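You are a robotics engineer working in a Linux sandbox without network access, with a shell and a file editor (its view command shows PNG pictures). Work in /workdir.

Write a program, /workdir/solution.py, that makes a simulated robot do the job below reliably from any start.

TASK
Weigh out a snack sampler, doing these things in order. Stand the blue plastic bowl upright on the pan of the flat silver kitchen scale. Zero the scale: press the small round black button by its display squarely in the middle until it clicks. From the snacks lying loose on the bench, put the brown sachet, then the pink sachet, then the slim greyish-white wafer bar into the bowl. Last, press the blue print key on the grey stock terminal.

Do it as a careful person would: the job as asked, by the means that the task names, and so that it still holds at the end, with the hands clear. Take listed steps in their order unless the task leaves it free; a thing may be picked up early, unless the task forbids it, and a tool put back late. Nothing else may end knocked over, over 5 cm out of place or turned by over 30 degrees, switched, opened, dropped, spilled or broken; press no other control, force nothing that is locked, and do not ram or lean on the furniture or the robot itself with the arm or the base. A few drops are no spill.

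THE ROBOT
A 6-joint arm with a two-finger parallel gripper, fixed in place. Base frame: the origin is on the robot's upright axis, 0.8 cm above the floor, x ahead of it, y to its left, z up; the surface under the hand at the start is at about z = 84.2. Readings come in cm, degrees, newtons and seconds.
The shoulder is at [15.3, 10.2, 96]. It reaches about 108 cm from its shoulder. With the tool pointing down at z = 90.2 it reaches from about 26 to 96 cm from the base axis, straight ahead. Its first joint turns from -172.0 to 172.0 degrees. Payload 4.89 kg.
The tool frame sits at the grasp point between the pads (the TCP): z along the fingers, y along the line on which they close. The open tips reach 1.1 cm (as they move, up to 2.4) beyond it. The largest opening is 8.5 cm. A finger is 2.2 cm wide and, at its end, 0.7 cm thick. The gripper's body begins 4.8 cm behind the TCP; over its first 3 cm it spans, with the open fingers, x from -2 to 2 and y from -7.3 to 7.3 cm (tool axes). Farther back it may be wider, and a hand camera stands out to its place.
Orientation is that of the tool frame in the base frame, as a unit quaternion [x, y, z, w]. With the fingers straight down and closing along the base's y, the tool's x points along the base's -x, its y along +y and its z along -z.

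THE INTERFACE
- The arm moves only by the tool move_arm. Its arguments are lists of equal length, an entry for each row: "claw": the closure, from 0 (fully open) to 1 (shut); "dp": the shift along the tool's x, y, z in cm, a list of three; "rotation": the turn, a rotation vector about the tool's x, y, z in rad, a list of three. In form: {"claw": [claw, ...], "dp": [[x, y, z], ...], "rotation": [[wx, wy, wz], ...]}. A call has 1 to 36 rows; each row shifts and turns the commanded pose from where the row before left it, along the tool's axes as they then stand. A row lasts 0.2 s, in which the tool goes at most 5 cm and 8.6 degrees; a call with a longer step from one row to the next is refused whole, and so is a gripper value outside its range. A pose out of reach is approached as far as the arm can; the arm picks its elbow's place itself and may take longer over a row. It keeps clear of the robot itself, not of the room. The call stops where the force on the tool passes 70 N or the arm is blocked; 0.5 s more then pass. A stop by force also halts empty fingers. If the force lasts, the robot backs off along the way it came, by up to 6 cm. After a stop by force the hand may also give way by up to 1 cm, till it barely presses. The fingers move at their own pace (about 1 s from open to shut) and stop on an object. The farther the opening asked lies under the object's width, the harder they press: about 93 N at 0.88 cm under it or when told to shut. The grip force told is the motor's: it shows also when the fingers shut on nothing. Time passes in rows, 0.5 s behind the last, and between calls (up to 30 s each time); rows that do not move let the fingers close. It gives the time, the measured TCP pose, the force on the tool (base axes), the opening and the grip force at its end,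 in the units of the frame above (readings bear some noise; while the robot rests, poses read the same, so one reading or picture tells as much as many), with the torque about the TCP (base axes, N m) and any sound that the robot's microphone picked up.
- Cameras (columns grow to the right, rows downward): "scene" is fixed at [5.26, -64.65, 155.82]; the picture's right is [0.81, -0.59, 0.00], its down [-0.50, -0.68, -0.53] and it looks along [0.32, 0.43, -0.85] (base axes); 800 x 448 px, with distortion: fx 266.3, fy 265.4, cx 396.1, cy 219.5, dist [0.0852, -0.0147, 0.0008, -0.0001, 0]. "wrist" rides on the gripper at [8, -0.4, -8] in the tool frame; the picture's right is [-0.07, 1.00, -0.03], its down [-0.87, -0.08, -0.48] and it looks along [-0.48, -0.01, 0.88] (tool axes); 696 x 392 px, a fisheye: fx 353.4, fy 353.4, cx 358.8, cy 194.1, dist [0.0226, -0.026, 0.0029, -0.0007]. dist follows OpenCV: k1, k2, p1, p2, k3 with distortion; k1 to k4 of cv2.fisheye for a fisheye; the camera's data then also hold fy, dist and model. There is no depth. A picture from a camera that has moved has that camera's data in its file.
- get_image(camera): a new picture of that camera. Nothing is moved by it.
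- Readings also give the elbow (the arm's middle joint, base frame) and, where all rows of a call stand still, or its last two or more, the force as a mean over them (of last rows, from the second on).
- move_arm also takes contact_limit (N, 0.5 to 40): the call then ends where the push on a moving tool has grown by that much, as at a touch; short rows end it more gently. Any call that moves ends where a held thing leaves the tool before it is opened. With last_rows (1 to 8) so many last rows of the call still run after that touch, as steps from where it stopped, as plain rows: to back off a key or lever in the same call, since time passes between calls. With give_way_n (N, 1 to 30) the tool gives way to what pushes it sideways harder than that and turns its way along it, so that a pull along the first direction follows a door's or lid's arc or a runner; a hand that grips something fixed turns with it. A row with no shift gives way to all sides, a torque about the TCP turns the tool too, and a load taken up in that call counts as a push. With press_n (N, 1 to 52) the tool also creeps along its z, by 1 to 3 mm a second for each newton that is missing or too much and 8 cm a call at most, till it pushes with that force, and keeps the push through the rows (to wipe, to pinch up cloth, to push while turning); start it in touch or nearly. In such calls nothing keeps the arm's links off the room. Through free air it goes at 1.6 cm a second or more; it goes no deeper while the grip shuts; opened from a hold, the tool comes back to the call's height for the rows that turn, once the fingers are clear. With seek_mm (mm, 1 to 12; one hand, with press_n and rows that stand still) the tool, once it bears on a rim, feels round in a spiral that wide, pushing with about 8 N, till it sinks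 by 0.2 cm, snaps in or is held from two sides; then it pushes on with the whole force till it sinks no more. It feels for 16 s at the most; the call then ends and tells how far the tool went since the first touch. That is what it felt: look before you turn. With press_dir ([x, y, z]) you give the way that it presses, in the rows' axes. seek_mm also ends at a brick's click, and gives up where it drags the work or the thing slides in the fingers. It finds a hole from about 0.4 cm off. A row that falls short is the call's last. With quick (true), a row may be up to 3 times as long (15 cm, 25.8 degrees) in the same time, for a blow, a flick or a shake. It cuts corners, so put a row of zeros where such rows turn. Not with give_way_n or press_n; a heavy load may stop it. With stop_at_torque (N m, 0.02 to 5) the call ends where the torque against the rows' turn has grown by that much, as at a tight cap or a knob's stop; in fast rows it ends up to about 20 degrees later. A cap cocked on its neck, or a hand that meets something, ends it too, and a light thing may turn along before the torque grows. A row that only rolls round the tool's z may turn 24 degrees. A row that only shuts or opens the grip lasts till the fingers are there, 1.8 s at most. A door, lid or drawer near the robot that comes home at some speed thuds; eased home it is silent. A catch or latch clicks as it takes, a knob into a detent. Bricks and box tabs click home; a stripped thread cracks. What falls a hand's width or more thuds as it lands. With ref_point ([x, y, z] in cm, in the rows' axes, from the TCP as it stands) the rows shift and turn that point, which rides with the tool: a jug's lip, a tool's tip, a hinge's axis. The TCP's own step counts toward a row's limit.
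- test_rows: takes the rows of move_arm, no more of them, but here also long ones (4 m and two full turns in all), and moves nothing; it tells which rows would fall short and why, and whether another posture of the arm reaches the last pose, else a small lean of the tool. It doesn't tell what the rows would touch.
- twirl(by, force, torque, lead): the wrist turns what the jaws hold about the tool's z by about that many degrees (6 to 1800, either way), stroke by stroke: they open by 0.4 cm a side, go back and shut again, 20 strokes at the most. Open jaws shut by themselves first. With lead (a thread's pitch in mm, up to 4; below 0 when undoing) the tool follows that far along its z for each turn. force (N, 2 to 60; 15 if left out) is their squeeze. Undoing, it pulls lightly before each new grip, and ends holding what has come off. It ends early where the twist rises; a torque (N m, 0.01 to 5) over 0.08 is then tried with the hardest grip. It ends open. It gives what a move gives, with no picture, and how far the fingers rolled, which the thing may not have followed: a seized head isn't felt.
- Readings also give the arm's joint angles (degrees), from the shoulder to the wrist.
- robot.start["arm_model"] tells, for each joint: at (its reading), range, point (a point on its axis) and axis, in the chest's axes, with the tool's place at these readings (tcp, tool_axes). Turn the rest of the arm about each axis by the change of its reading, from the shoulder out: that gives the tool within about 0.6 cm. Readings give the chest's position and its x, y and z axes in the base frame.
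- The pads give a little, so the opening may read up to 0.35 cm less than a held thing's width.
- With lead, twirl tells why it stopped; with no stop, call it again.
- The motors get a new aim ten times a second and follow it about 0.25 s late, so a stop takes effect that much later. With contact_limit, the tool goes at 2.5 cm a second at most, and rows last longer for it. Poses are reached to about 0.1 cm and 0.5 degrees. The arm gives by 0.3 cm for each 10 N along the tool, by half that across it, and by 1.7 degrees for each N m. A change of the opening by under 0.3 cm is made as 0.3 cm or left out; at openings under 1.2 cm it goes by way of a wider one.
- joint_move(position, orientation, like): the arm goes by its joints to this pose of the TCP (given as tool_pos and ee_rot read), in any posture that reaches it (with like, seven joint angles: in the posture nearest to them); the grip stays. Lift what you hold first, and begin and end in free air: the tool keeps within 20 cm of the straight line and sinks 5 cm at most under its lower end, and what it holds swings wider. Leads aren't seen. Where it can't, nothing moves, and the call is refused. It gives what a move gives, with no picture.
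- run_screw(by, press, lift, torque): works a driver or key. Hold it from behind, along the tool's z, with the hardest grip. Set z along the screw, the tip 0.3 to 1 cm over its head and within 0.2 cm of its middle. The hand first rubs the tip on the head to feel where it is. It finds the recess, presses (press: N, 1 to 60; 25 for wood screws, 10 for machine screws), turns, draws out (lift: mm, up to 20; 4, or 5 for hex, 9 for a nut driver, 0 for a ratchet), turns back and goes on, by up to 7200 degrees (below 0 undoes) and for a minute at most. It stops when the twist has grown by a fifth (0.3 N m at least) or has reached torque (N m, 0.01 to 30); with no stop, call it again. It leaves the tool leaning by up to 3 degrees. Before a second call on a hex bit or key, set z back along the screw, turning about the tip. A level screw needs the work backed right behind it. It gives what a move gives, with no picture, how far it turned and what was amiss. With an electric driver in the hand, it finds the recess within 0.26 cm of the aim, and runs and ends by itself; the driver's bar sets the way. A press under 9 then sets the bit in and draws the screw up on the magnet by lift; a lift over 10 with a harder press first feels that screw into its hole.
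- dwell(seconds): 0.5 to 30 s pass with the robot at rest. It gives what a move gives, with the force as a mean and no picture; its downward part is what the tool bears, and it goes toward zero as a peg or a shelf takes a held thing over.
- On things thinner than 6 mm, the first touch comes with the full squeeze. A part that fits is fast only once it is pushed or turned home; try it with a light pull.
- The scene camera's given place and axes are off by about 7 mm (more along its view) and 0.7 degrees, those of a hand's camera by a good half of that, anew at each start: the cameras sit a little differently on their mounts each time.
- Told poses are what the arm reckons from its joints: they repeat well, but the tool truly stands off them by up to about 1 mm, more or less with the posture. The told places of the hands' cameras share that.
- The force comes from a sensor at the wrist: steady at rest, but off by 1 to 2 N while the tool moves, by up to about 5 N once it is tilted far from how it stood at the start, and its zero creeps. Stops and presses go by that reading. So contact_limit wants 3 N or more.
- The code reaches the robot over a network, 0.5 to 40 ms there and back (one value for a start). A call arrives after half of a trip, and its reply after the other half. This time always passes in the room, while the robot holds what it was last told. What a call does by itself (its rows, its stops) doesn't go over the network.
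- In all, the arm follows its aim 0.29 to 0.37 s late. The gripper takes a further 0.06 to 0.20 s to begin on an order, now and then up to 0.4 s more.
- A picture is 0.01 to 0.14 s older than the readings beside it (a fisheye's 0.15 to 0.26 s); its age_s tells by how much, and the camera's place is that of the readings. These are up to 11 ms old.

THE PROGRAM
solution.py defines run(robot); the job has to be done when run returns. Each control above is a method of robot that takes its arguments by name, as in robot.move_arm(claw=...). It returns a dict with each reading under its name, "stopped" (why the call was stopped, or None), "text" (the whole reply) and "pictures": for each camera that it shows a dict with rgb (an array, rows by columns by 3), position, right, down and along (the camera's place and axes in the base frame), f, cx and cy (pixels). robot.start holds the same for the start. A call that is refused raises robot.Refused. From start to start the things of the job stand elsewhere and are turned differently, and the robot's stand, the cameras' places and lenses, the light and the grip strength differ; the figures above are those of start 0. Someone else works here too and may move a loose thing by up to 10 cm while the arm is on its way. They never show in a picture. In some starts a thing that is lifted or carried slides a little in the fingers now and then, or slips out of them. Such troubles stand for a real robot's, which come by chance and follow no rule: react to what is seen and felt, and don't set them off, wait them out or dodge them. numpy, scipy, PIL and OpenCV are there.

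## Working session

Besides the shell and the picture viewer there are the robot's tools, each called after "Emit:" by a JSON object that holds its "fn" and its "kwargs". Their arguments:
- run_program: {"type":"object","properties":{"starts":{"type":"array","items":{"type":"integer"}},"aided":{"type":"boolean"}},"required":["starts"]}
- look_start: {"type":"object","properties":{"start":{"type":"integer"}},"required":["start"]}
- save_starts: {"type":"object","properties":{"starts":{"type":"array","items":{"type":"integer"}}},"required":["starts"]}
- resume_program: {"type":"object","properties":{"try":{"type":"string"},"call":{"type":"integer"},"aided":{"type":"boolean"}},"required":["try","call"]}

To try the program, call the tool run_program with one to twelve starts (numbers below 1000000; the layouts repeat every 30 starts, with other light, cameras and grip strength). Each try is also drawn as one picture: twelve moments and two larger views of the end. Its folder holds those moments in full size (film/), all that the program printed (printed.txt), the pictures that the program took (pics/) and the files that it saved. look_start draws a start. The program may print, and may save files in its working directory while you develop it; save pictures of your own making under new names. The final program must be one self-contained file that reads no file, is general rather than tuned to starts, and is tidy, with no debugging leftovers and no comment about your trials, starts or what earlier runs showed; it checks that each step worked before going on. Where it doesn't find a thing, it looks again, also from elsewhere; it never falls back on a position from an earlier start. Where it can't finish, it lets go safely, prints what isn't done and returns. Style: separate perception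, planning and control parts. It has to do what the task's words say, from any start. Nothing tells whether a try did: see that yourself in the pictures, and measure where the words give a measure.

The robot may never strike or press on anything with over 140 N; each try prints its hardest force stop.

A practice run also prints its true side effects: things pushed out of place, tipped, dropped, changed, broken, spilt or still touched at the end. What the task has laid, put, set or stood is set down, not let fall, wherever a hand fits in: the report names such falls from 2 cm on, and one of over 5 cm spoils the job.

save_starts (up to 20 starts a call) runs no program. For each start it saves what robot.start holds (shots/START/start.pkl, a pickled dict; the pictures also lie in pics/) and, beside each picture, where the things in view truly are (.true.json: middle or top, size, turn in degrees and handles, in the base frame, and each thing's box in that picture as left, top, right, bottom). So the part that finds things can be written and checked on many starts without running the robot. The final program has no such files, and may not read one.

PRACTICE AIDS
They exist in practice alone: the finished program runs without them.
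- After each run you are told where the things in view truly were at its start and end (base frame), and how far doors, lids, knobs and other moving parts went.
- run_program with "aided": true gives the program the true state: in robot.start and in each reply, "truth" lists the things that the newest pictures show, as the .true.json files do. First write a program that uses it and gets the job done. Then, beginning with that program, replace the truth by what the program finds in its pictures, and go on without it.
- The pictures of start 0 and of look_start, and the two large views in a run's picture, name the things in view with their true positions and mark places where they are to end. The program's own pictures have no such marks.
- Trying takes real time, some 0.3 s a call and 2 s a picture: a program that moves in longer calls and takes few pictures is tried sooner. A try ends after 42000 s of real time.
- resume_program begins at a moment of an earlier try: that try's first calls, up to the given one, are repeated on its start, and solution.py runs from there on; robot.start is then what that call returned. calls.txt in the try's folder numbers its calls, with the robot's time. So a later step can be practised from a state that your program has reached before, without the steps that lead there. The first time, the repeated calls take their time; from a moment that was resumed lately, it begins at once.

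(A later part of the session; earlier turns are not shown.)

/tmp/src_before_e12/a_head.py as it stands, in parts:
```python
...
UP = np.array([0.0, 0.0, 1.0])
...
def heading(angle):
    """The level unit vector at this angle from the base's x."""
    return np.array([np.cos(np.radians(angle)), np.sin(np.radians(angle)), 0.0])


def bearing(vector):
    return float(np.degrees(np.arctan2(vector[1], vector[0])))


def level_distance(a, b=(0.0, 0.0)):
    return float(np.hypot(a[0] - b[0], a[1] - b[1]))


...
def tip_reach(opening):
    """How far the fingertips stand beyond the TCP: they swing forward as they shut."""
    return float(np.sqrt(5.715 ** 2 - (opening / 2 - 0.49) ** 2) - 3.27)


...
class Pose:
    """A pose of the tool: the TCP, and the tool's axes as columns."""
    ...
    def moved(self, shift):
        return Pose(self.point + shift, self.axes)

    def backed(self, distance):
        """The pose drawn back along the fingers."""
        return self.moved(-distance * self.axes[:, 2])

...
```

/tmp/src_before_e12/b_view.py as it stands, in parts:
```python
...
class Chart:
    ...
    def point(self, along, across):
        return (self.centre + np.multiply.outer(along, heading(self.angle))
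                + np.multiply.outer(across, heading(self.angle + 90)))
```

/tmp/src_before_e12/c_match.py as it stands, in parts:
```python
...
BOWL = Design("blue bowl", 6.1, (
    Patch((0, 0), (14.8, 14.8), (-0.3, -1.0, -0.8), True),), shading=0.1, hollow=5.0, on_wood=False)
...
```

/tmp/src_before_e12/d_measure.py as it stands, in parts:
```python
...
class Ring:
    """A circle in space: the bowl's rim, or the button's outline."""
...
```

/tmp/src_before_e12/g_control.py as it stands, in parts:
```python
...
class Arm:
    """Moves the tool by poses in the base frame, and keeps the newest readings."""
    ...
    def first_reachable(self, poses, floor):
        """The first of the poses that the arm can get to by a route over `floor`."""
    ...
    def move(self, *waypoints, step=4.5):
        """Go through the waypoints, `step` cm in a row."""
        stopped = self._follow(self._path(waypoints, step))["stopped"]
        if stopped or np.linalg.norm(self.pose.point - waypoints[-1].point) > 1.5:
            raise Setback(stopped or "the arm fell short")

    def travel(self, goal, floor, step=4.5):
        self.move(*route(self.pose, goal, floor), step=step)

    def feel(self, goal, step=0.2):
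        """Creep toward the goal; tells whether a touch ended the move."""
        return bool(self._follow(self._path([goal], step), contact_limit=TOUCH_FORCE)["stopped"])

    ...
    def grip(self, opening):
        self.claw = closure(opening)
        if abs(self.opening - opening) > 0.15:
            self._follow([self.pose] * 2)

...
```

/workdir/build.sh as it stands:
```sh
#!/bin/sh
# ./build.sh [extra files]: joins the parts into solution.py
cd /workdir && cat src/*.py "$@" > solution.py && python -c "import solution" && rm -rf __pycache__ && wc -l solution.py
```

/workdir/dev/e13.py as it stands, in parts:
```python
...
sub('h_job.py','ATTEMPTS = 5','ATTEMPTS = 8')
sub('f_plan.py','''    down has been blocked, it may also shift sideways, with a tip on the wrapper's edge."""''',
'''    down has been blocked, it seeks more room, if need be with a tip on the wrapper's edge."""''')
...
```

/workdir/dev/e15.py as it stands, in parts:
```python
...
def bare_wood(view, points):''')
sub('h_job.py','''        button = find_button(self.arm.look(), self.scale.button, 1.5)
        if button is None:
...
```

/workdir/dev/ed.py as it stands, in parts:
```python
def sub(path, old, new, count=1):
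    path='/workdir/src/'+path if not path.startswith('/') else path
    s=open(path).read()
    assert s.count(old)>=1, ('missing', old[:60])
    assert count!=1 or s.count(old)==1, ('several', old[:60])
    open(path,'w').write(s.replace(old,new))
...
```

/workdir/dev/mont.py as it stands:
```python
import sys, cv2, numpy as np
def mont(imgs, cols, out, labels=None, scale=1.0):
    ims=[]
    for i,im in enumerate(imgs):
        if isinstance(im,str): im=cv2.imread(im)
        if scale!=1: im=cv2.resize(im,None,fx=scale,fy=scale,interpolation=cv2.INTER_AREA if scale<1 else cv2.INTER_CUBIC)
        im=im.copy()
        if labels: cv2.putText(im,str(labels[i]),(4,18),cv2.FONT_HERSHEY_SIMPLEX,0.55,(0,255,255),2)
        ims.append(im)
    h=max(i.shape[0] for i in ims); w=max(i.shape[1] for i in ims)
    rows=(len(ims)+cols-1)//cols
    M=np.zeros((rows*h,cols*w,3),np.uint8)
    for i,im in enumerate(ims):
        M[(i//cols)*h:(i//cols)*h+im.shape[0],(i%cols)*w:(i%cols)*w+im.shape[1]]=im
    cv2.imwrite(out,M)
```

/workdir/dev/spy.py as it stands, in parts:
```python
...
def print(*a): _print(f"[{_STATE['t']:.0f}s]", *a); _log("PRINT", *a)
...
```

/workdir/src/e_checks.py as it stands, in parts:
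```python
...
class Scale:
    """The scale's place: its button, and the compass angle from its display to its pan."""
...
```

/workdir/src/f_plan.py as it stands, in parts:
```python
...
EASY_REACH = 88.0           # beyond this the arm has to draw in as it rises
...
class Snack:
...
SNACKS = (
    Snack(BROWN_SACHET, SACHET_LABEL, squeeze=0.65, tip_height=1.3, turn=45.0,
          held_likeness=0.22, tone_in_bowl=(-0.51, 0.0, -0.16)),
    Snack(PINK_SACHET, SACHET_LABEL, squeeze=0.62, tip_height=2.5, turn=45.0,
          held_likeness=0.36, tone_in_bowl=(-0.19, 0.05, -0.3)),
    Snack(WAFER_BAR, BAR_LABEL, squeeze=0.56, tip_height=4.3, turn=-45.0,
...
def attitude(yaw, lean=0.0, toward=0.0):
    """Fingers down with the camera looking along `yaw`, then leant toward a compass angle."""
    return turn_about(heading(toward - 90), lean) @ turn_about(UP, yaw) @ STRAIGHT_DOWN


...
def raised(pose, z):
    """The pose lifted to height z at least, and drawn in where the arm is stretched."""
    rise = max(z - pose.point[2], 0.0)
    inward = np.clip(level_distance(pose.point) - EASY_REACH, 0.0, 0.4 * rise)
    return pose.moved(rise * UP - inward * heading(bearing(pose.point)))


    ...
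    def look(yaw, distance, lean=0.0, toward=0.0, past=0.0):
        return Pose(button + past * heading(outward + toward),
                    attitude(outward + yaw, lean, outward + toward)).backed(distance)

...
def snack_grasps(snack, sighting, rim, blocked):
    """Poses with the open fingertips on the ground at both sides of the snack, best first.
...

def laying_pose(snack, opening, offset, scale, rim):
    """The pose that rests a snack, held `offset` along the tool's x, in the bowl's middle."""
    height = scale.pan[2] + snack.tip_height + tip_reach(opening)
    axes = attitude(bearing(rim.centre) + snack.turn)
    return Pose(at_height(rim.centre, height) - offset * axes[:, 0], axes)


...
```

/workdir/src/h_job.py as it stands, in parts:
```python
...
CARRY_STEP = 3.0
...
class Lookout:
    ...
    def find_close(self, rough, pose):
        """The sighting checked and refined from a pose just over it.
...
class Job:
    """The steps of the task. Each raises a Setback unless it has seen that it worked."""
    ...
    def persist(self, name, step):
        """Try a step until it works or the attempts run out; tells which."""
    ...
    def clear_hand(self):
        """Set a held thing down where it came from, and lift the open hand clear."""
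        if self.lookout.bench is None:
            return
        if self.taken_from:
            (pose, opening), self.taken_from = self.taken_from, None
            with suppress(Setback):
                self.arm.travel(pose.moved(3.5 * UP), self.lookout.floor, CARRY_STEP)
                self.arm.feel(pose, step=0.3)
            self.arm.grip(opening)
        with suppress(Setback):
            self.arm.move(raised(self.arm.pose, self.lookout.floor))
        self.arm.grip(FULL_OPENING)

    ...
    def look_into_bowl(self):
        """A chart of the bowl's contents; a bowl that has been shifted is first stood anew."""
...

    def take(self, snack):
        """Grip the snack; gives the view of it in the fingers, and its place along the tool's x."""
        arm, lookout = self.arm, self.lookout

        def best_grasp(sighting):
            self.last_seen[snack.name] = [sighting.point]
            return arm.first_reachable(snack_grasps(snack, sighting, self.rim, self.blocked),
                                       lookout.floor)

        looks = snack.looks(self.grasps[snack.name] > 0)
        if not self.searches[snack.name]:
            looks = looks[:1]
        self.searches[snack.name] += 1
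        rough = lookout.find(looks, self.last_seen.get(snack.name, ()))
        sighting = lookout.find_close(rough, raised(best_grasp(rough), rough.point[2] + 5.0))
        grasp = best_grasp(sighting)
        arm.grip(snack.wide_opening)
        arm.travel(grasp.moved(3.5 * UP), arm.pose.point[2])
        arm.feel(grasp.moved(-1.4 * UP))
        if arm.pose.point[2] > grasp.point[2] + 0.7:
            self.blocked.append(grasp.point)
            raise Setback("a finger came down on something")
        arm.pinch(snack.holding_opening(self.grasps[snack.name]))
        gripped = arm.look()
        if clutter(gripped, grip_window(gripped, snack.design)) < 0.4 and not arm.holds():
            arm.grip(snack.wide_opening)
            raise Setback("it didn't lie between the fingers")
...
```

View /workdir/view/a.png

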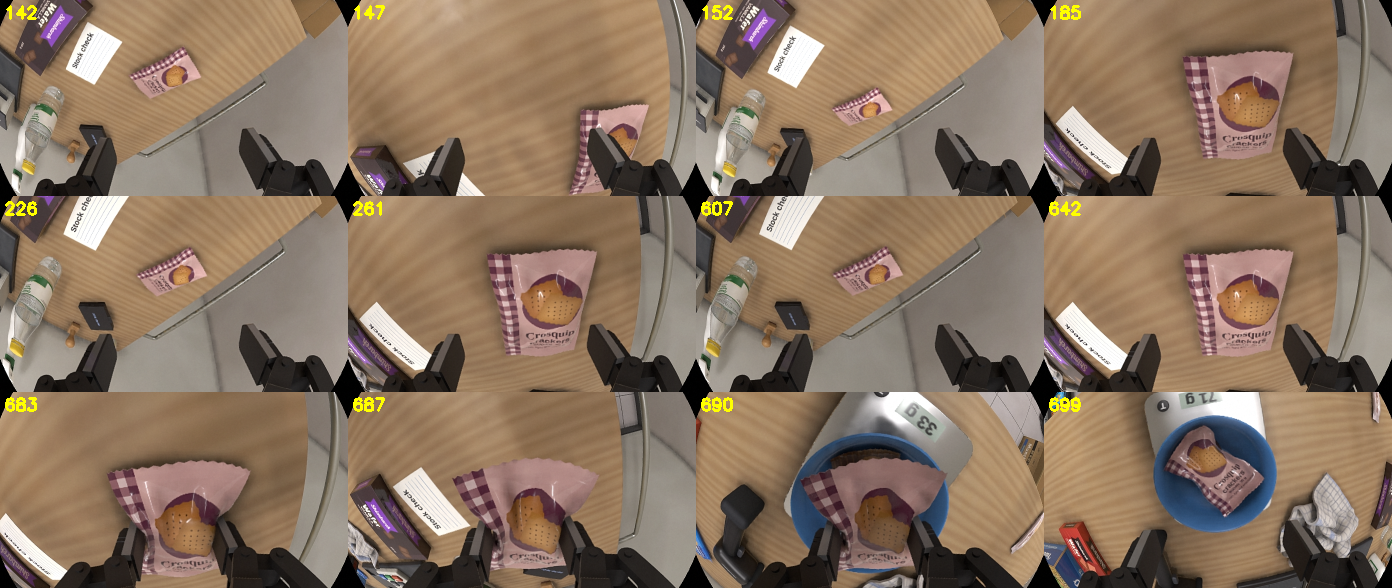

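```bash
cd /workdir/dev && cat ed.py && cat > /tmp/e1.py <<'E'
from ed import *
sub('f_plan.py', '''def laying_pose(''', '''def hover_poses(grasp):
    """Poses from which to come down to a grasp: straight above it, or else drawn in."""
    return [grasp.moved(3.5 * UP), raised(grasp, grasp.point[2] + 3.5)]


def drawing_pose(spot):
    """The pose with the shut fingertips on a far thing, the hand stretched out toward it."""
    return Pose(spot, attitude(bearing(spot), -25.0, bearing(spot) + 180)).backed(tip_reach(0.0))


def laying_pose(''')
sub('f_plan.py', 'attitude(bearing(spot), -25.0, bearing(spot) + 180)', 'attitude(bearing(spot), 20.0, bearing(spot))')
sub('h_job.py', '''                self.arm.travel(pose.moved(3.5 * UP), self.lookout.floor, CARRY_STEP)
''', '''                self.arm.travel(hover_poses(pose)[-1], self.lookout.floor, CARRY_STEP)
''')
sub('h_job.py', '''        arm, lookout = self.arm, self.lookout

        def best_grasp(sighting):
            self.last_seen[snack.name] = [sighting.point]
            return arm.first_reachable(snack_grasps(snack, sighting, self.rim, self.blocked),
                                       lookout.floor)

''', '''        arm, lookout = self.arm, self.lookout
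''')
sub('h_job.py', '''        sighting = lookout.find_close(rough, raised(best_grasp(rough), rough.point[2] + 5.0))
        grasp = best_grasp(sighting)
        arm.grip(snack.wide_opening)
        arm.travel(grasp.moved(3.5 * UP), arm.pose.point[2])
''', '''        low = rough.point[2] + 5.0
        sighting = lookout.find_close(rough, raised(self.best_grasp(snack, rough), low))
        grasp = self.best_grasp(snack, sighting)
        arm.grip(snack.wide_opening)
        arm.travel(arm.first_reachable(hover_poses(grasp), low), low)
''')
sub('h_job.py', '''    def take(self, snack):
''', '''    def best_grasp(self, snack, sighting):
        """The best grasp within reach; a snack that lies too far off is drawn nearer."""
        self.last_seen[snack.name] = [sighting.point]
        try:
            return self.arm.first_reachable(snack_grasps(snack, sighting, self.rim, self.blocked),
                                            self.lookout.floor)
        except Setback:
            if level_distance(sighting.point) > EASY_REACH:
                self.draw_nearer(sighting.point)
            raise

    def draw_nearer(self, spot):
        """Slide the thing at this spot toward the robot under a light touch."""
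        arm, pose = self.arm, drawing_pose(spot)
        arm.grip(0.0)
        arm.travel(hover_poses(pose)[-1], self.lookout.floor)
        if arm.feel(pose.moved(-1.5 * UP)):
            arm.move(arm.pose.moved(-7.0 * heading(bearing(spot))), step=0.5)

    def take(self, snack):
''')
E
PYTHONPATH=. python /tmp/e1.py; grep -n "height" ../src/c_match.py | head -30; cat > far.py <<'E'


GRASP_LEANS = (0,)
_draw0 = Job.draw_nearer


def _draw(self, spot):
    n0 = Arm._note
    def note(s, r):
        print("   ", r["tool_pos"], r["wrist_force"], r.get("stopped"), [(t["centre"], t.get("yaw")) for t in r.get("truth", []) if t["name"].startswith("sugar")])
        return n0(s, r)
    Arm._note = note
    try:
        _draw0(self, spot)
        self.arm.look()
    finally:
        Arm._note = n0


Job.draw_nearer = _draw


def run(robot):
    job = Job(robot)
    job.lookout.bench = 84.55
    job.scale = Scale(np.array([24.9, -39.3, 86.4]), -42.0)
    job.rim = Ring(job.scale.pan + BOWL.height * UP, 7.35, UP)
    job.last_seen[SNACKS[1].name] = [np.array([100.0, 5.0, 85.3])]
    job.contents = job.look_into_bowl()
    print(job.persist("pink", partial(job.put_in_bowl, SNACKS[1])))
E
cd .. && ./build.sh dev/far.py; sed -n 122,130p runs/044_start185/calls.txt
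```

```text
def sub(path, old, new, count=1):
    path='/workdir/src/'+path if not path.startswith('/') else path
    s=open(path).read()
    assert s.count(old)>=1, ('missing', old[:60])
    assert count!=1 or s.count(old)==1, ('several', old[:60])
    open(path,'w').write(s.replace(old,new))
def between(path, start, end, new):
    path='/workdir/src/'+path if not path.startswith('/') else path
    s=open(path).read(); a=s.index(start); b=s.index(end,a+1) if end else len(s)
    open(path,'w').write(s[:a]+new+s[b:])
24:    height: float               # of its outline, over what it lies on
1463 solution.py
122 168.5 s dwell
123 168.6 s get_image
124 170.1 s move_arm
125 170.1 s test_rows
126 173.0 s move_arm
127 174.1 s dwell
128 174.1 s get_image
129 174.5 s test_rows
130 174.6 s test_rows
```

Emit:
{"fn": "resume_program", "kwargs": {"try": "044_start185", "call": 124, "aided": true}}

```text
start 185: the program ran to its end; ended at 251 s after 55 calls; force stops 0; side effects: none; picture: runs/045_start185/film.png
truly, at the start (base frame, cm): plastic bowl middle [42.9, -21.4, 87.6], turned -24.0 degrees; kitchen scale pan top [36.3, -42.1, 86.3], turned -132.0 degrees; kitchen scale tare button middle [24.9, -39.3, 86.4], slid to -0.0 (shut 0.0, open 0.2); cocoa biscuit sachet middle [16.0, -49.8, 85.3], turned 69.0 degrees; sugar cracker sachet middle [92.0, 5.4, 85.3], turned 31.0 degrees; coconut wafer bar middle [53.9, -4.0, 85.4], turned 31.0 degrees; print key middle [73.6, -48.5, 88.8], slid to -0.0 (shut 0.0, open 0.3)
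truly, at the end (base frame, cm): plastic bowl middle [36.5, -42.1, 89.4], turned -23.0 degrees; kitchen scale pan top [36.3, -42.1, 86.3], turned -132.0 degrees; kitchen scale tare button middle [24.9, -39.3, 86.4], slid to -0.0 (shut 0.0, open 0.2); cocoa biscuit sachet middle [36.5, -42.2, 88.4]; sugar cracker sachet middle [36.5, -42.2, 89.8]; coconut wafer bar middle [53.9, -4.0, 85.4], turned 31.0 degrees; print key middle [73.6, -48.5, 88.8], slid to -0.0 (shut 0.0, open 0.3); kitchen scale middle [35.0, -40.9, 85.4], turned -132.0 degrees; scanner trigger middle [44.1, -65.6, 87.8], slid to -0.0 (shut 0.0, open 0.4); barcode scanner middle [42.5, -64.3, 87.8], turned -153.0 degrees; checked cloth middle [62.6, -39.2, 86.5], its own corners [[69.0, -47.7, 84.8], [57.4, -48.0, 84.9], [53.5, -30.2, 84.8], [74.1, -40.2, 88.9]], 36% lying open; chocolate wafer box middle [23.9, -79.8, 86.1], turned -133.0 degrees; save key middle [76.8, -44.9, 88.8], slid to -0.0 (shut 0.0, open 0.3)
truly, parts that move: kitchen scale tare button slides from 0 (shut) to 2 (open) mm: -0 at the start, -0 to 1.6 on the way, -0 at the end; print key slides from 0 (shut) to 3 (open) mm: -0 at the start, -0 to -0 on the way, -0 at the end; scanner trigger slides from 0 (shut) to 4 (open) mm: -0 at the start, -0 to -0 on the way, -0 at the end; top bench drawer slides from 0 (shut) to 495 (open) mm: 0 at the start, 0 to 0 on the way, 0 at the end; save key slides from 0 (shut) to 3 (open) mm: -0 at the start, -0 to -0 on the way, -0 at the end; clear key slides from 0 (shut) to 3 (open) mm: -0 at the start, -0 to -0 on the way, -0 at the end; plus key slides from 0 (shut) to 3 (open) mm: -0 at the start, -0 to -0 on the way, -0 at the end; minus key slides from 0 (shut) to 3 (open) mm: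 -0 at the start, -0 to -0 on the way, -0 at the end
    [85.62, 4.1, 108.56] [-0.9, -0.2, -1.1] None [([101.0, 4.4, 85.3], 30.0)]
    [98.12, 4.36, 91.33] [-1.0, 0.1, -0.4] None [([101.0, 4.4, 85.3], 30.0)]
    [99.17, 4.47, 87.36] [-1.1, 0.0, 0.9] stopped in row 23: the force on the tool changed by as much as was asked; the commanded pose now lies on the row's line, as far along as the tool got [([101.1, 4.4, 85.2], None)]
    [92.17, 4.14, 87.33] [0.0, -0.1, -0.7] None [([95.0, 4.4, 85.1], None)]
    [92.17, 4.15, 87.3] [-0.1, -0.1, -0.4] None [([95.0, 4.4, 85.2], None)]
Setback while trying to pink: the place is out of reach
True
```

```bash
cd /workdir && sed -i 's/^GRASP_LEANS = (0,)$//' dev/far.py && cat > dev/cross.py <<'E'


SNACKS = (SNACKS[0], replace(SNACKS[1], turn=-45.0, tip_height=3.0), replace(SNACKS[2], turn=45.0, tip_height=4.6))
E
./build.sh dev/cross.py dev/kick.py dev/far.py
```

```text
1514 solution.py
```

Emit:
{"fn": "resume_program", "kwargs": {"try": "044_start185", "call": 124, "aided": true}}

```text
start 185: the program ran to its end; ended at 234 s after 84 calls; force stops 0; side effects: none; picture: runs/046_start185/film.png
truly, at the start (base frame, cm): plastic bowl middle [42.9, -21.4, 87.6], turned -24.0 degrees; kitchen scale pan top [36.3, -42.1, 86.3], turned -132.0 degrees; kitchen scale tare button middle [24.9, -39.3, 86.4], slid to -0.0 (shut 0.0, open 0.2); cocoa biscuit sachet middle [16.0, -49.8, 85.3], turned 69.0 degrees; sugar cracker sachet middle [92.0, 5.4, 85.3], turned 31.0 degrees; coconut wafer bar middle [53.9, -4.0, 85.4], turned 31.0 degrees; print key middle [73.6, -48.5, 88.8], slid to -0.0 (shut 0.0, open 0.3)
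truly, at the end (base frame, cm): plastic bowl middle [36.6, -41.9, 89.4], turned -22.0 degrees; kitchen scale pan top [36.3, -42.1, 86.3], turned -132.0 degrees; kitchen scale tare button middle [24.9, -39.3, 86.4], slid to -0.0 (shut 0.0, open 0.2); cocoa biscuit sachet middle [36.6, -42.3, 88.4]; sugar cracker sachet middle [36.9, -39.8, 90.3]; coconut wafer bar middle [53.9, -4.0, 85.4], turned 31.0 degrees; print key middle [73.6, -48.5, 88.8], slid to -0.0 (shut 0.0, open 0.3); kitchen scale middle [35.0, -40.9, 85.4], turned -132.0 degrees; scanner trigger middle [44.1, -65.6, 87.8], slid to -0.0 (shut 0.0, open 0.4); barcode scanner middle [42.5, -64.3, 87.8], turned -153.0 degrees; checked cloth middle [62.6, -39.2, 86.5], its own corners [[69.0, -47.7, 84.8], [57.4, -48.0, 84.9], [53.5, -30.2, 84.8], [74.1, -40.2, 88.9]], 36% lying open; save key middle [76.8, -44.9, 88.8], slid to -0.0 (shut 0.0, open 0.3); chocolate wafer box middle [23.9, -79.8, 86.1], turned -133.0 degrees
truly, parts that move: kitchen scale tare button slides from 0 (shut) to 2 (open) mm: -0 at the start, -0 to -0 on the way, -0 at the end; print key slides from 0 (shut) to 3 (open) mm: -0 at the start, -0 to -0 on the way, -0 at the end; ink pad lid turns from 0 (shut) to 170 (open) degrees: -0 at the start, -0 to -0 on the way, -0 at the end; scanner trigger slides from 0 (shut) to 4 (open) mm: -0 at the start, -0 to -0 on the way, -0 at the end; save key slides from 0 (shut) to 3 (open) mm: -0 at the start, -0 to -0 on the way, -0 at the end; plus key slides from 0 (shut) to 3 (open) mm: -0 at the start, -0 to -0 on the way, -0 at the end; clear key slides from 0 (shut) to 3 (open) mm: -0 at the start, -0 to -0 on the way, -0 at the end
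True
```

```bash
cd /workdir && ./build.sh dev/cross.py dev/kick.py && cd dev && python - <<'E'
import mont,glob
fs=sorted(glob.glob("../runs/046_start185/pics/*_wrist.png"))[-4:]
mont.mont(fs,2,"../view/a.png",[f.split('/')[-1][:3] for f in fs],0.7)
E
```

```text
1484 solution.py
```

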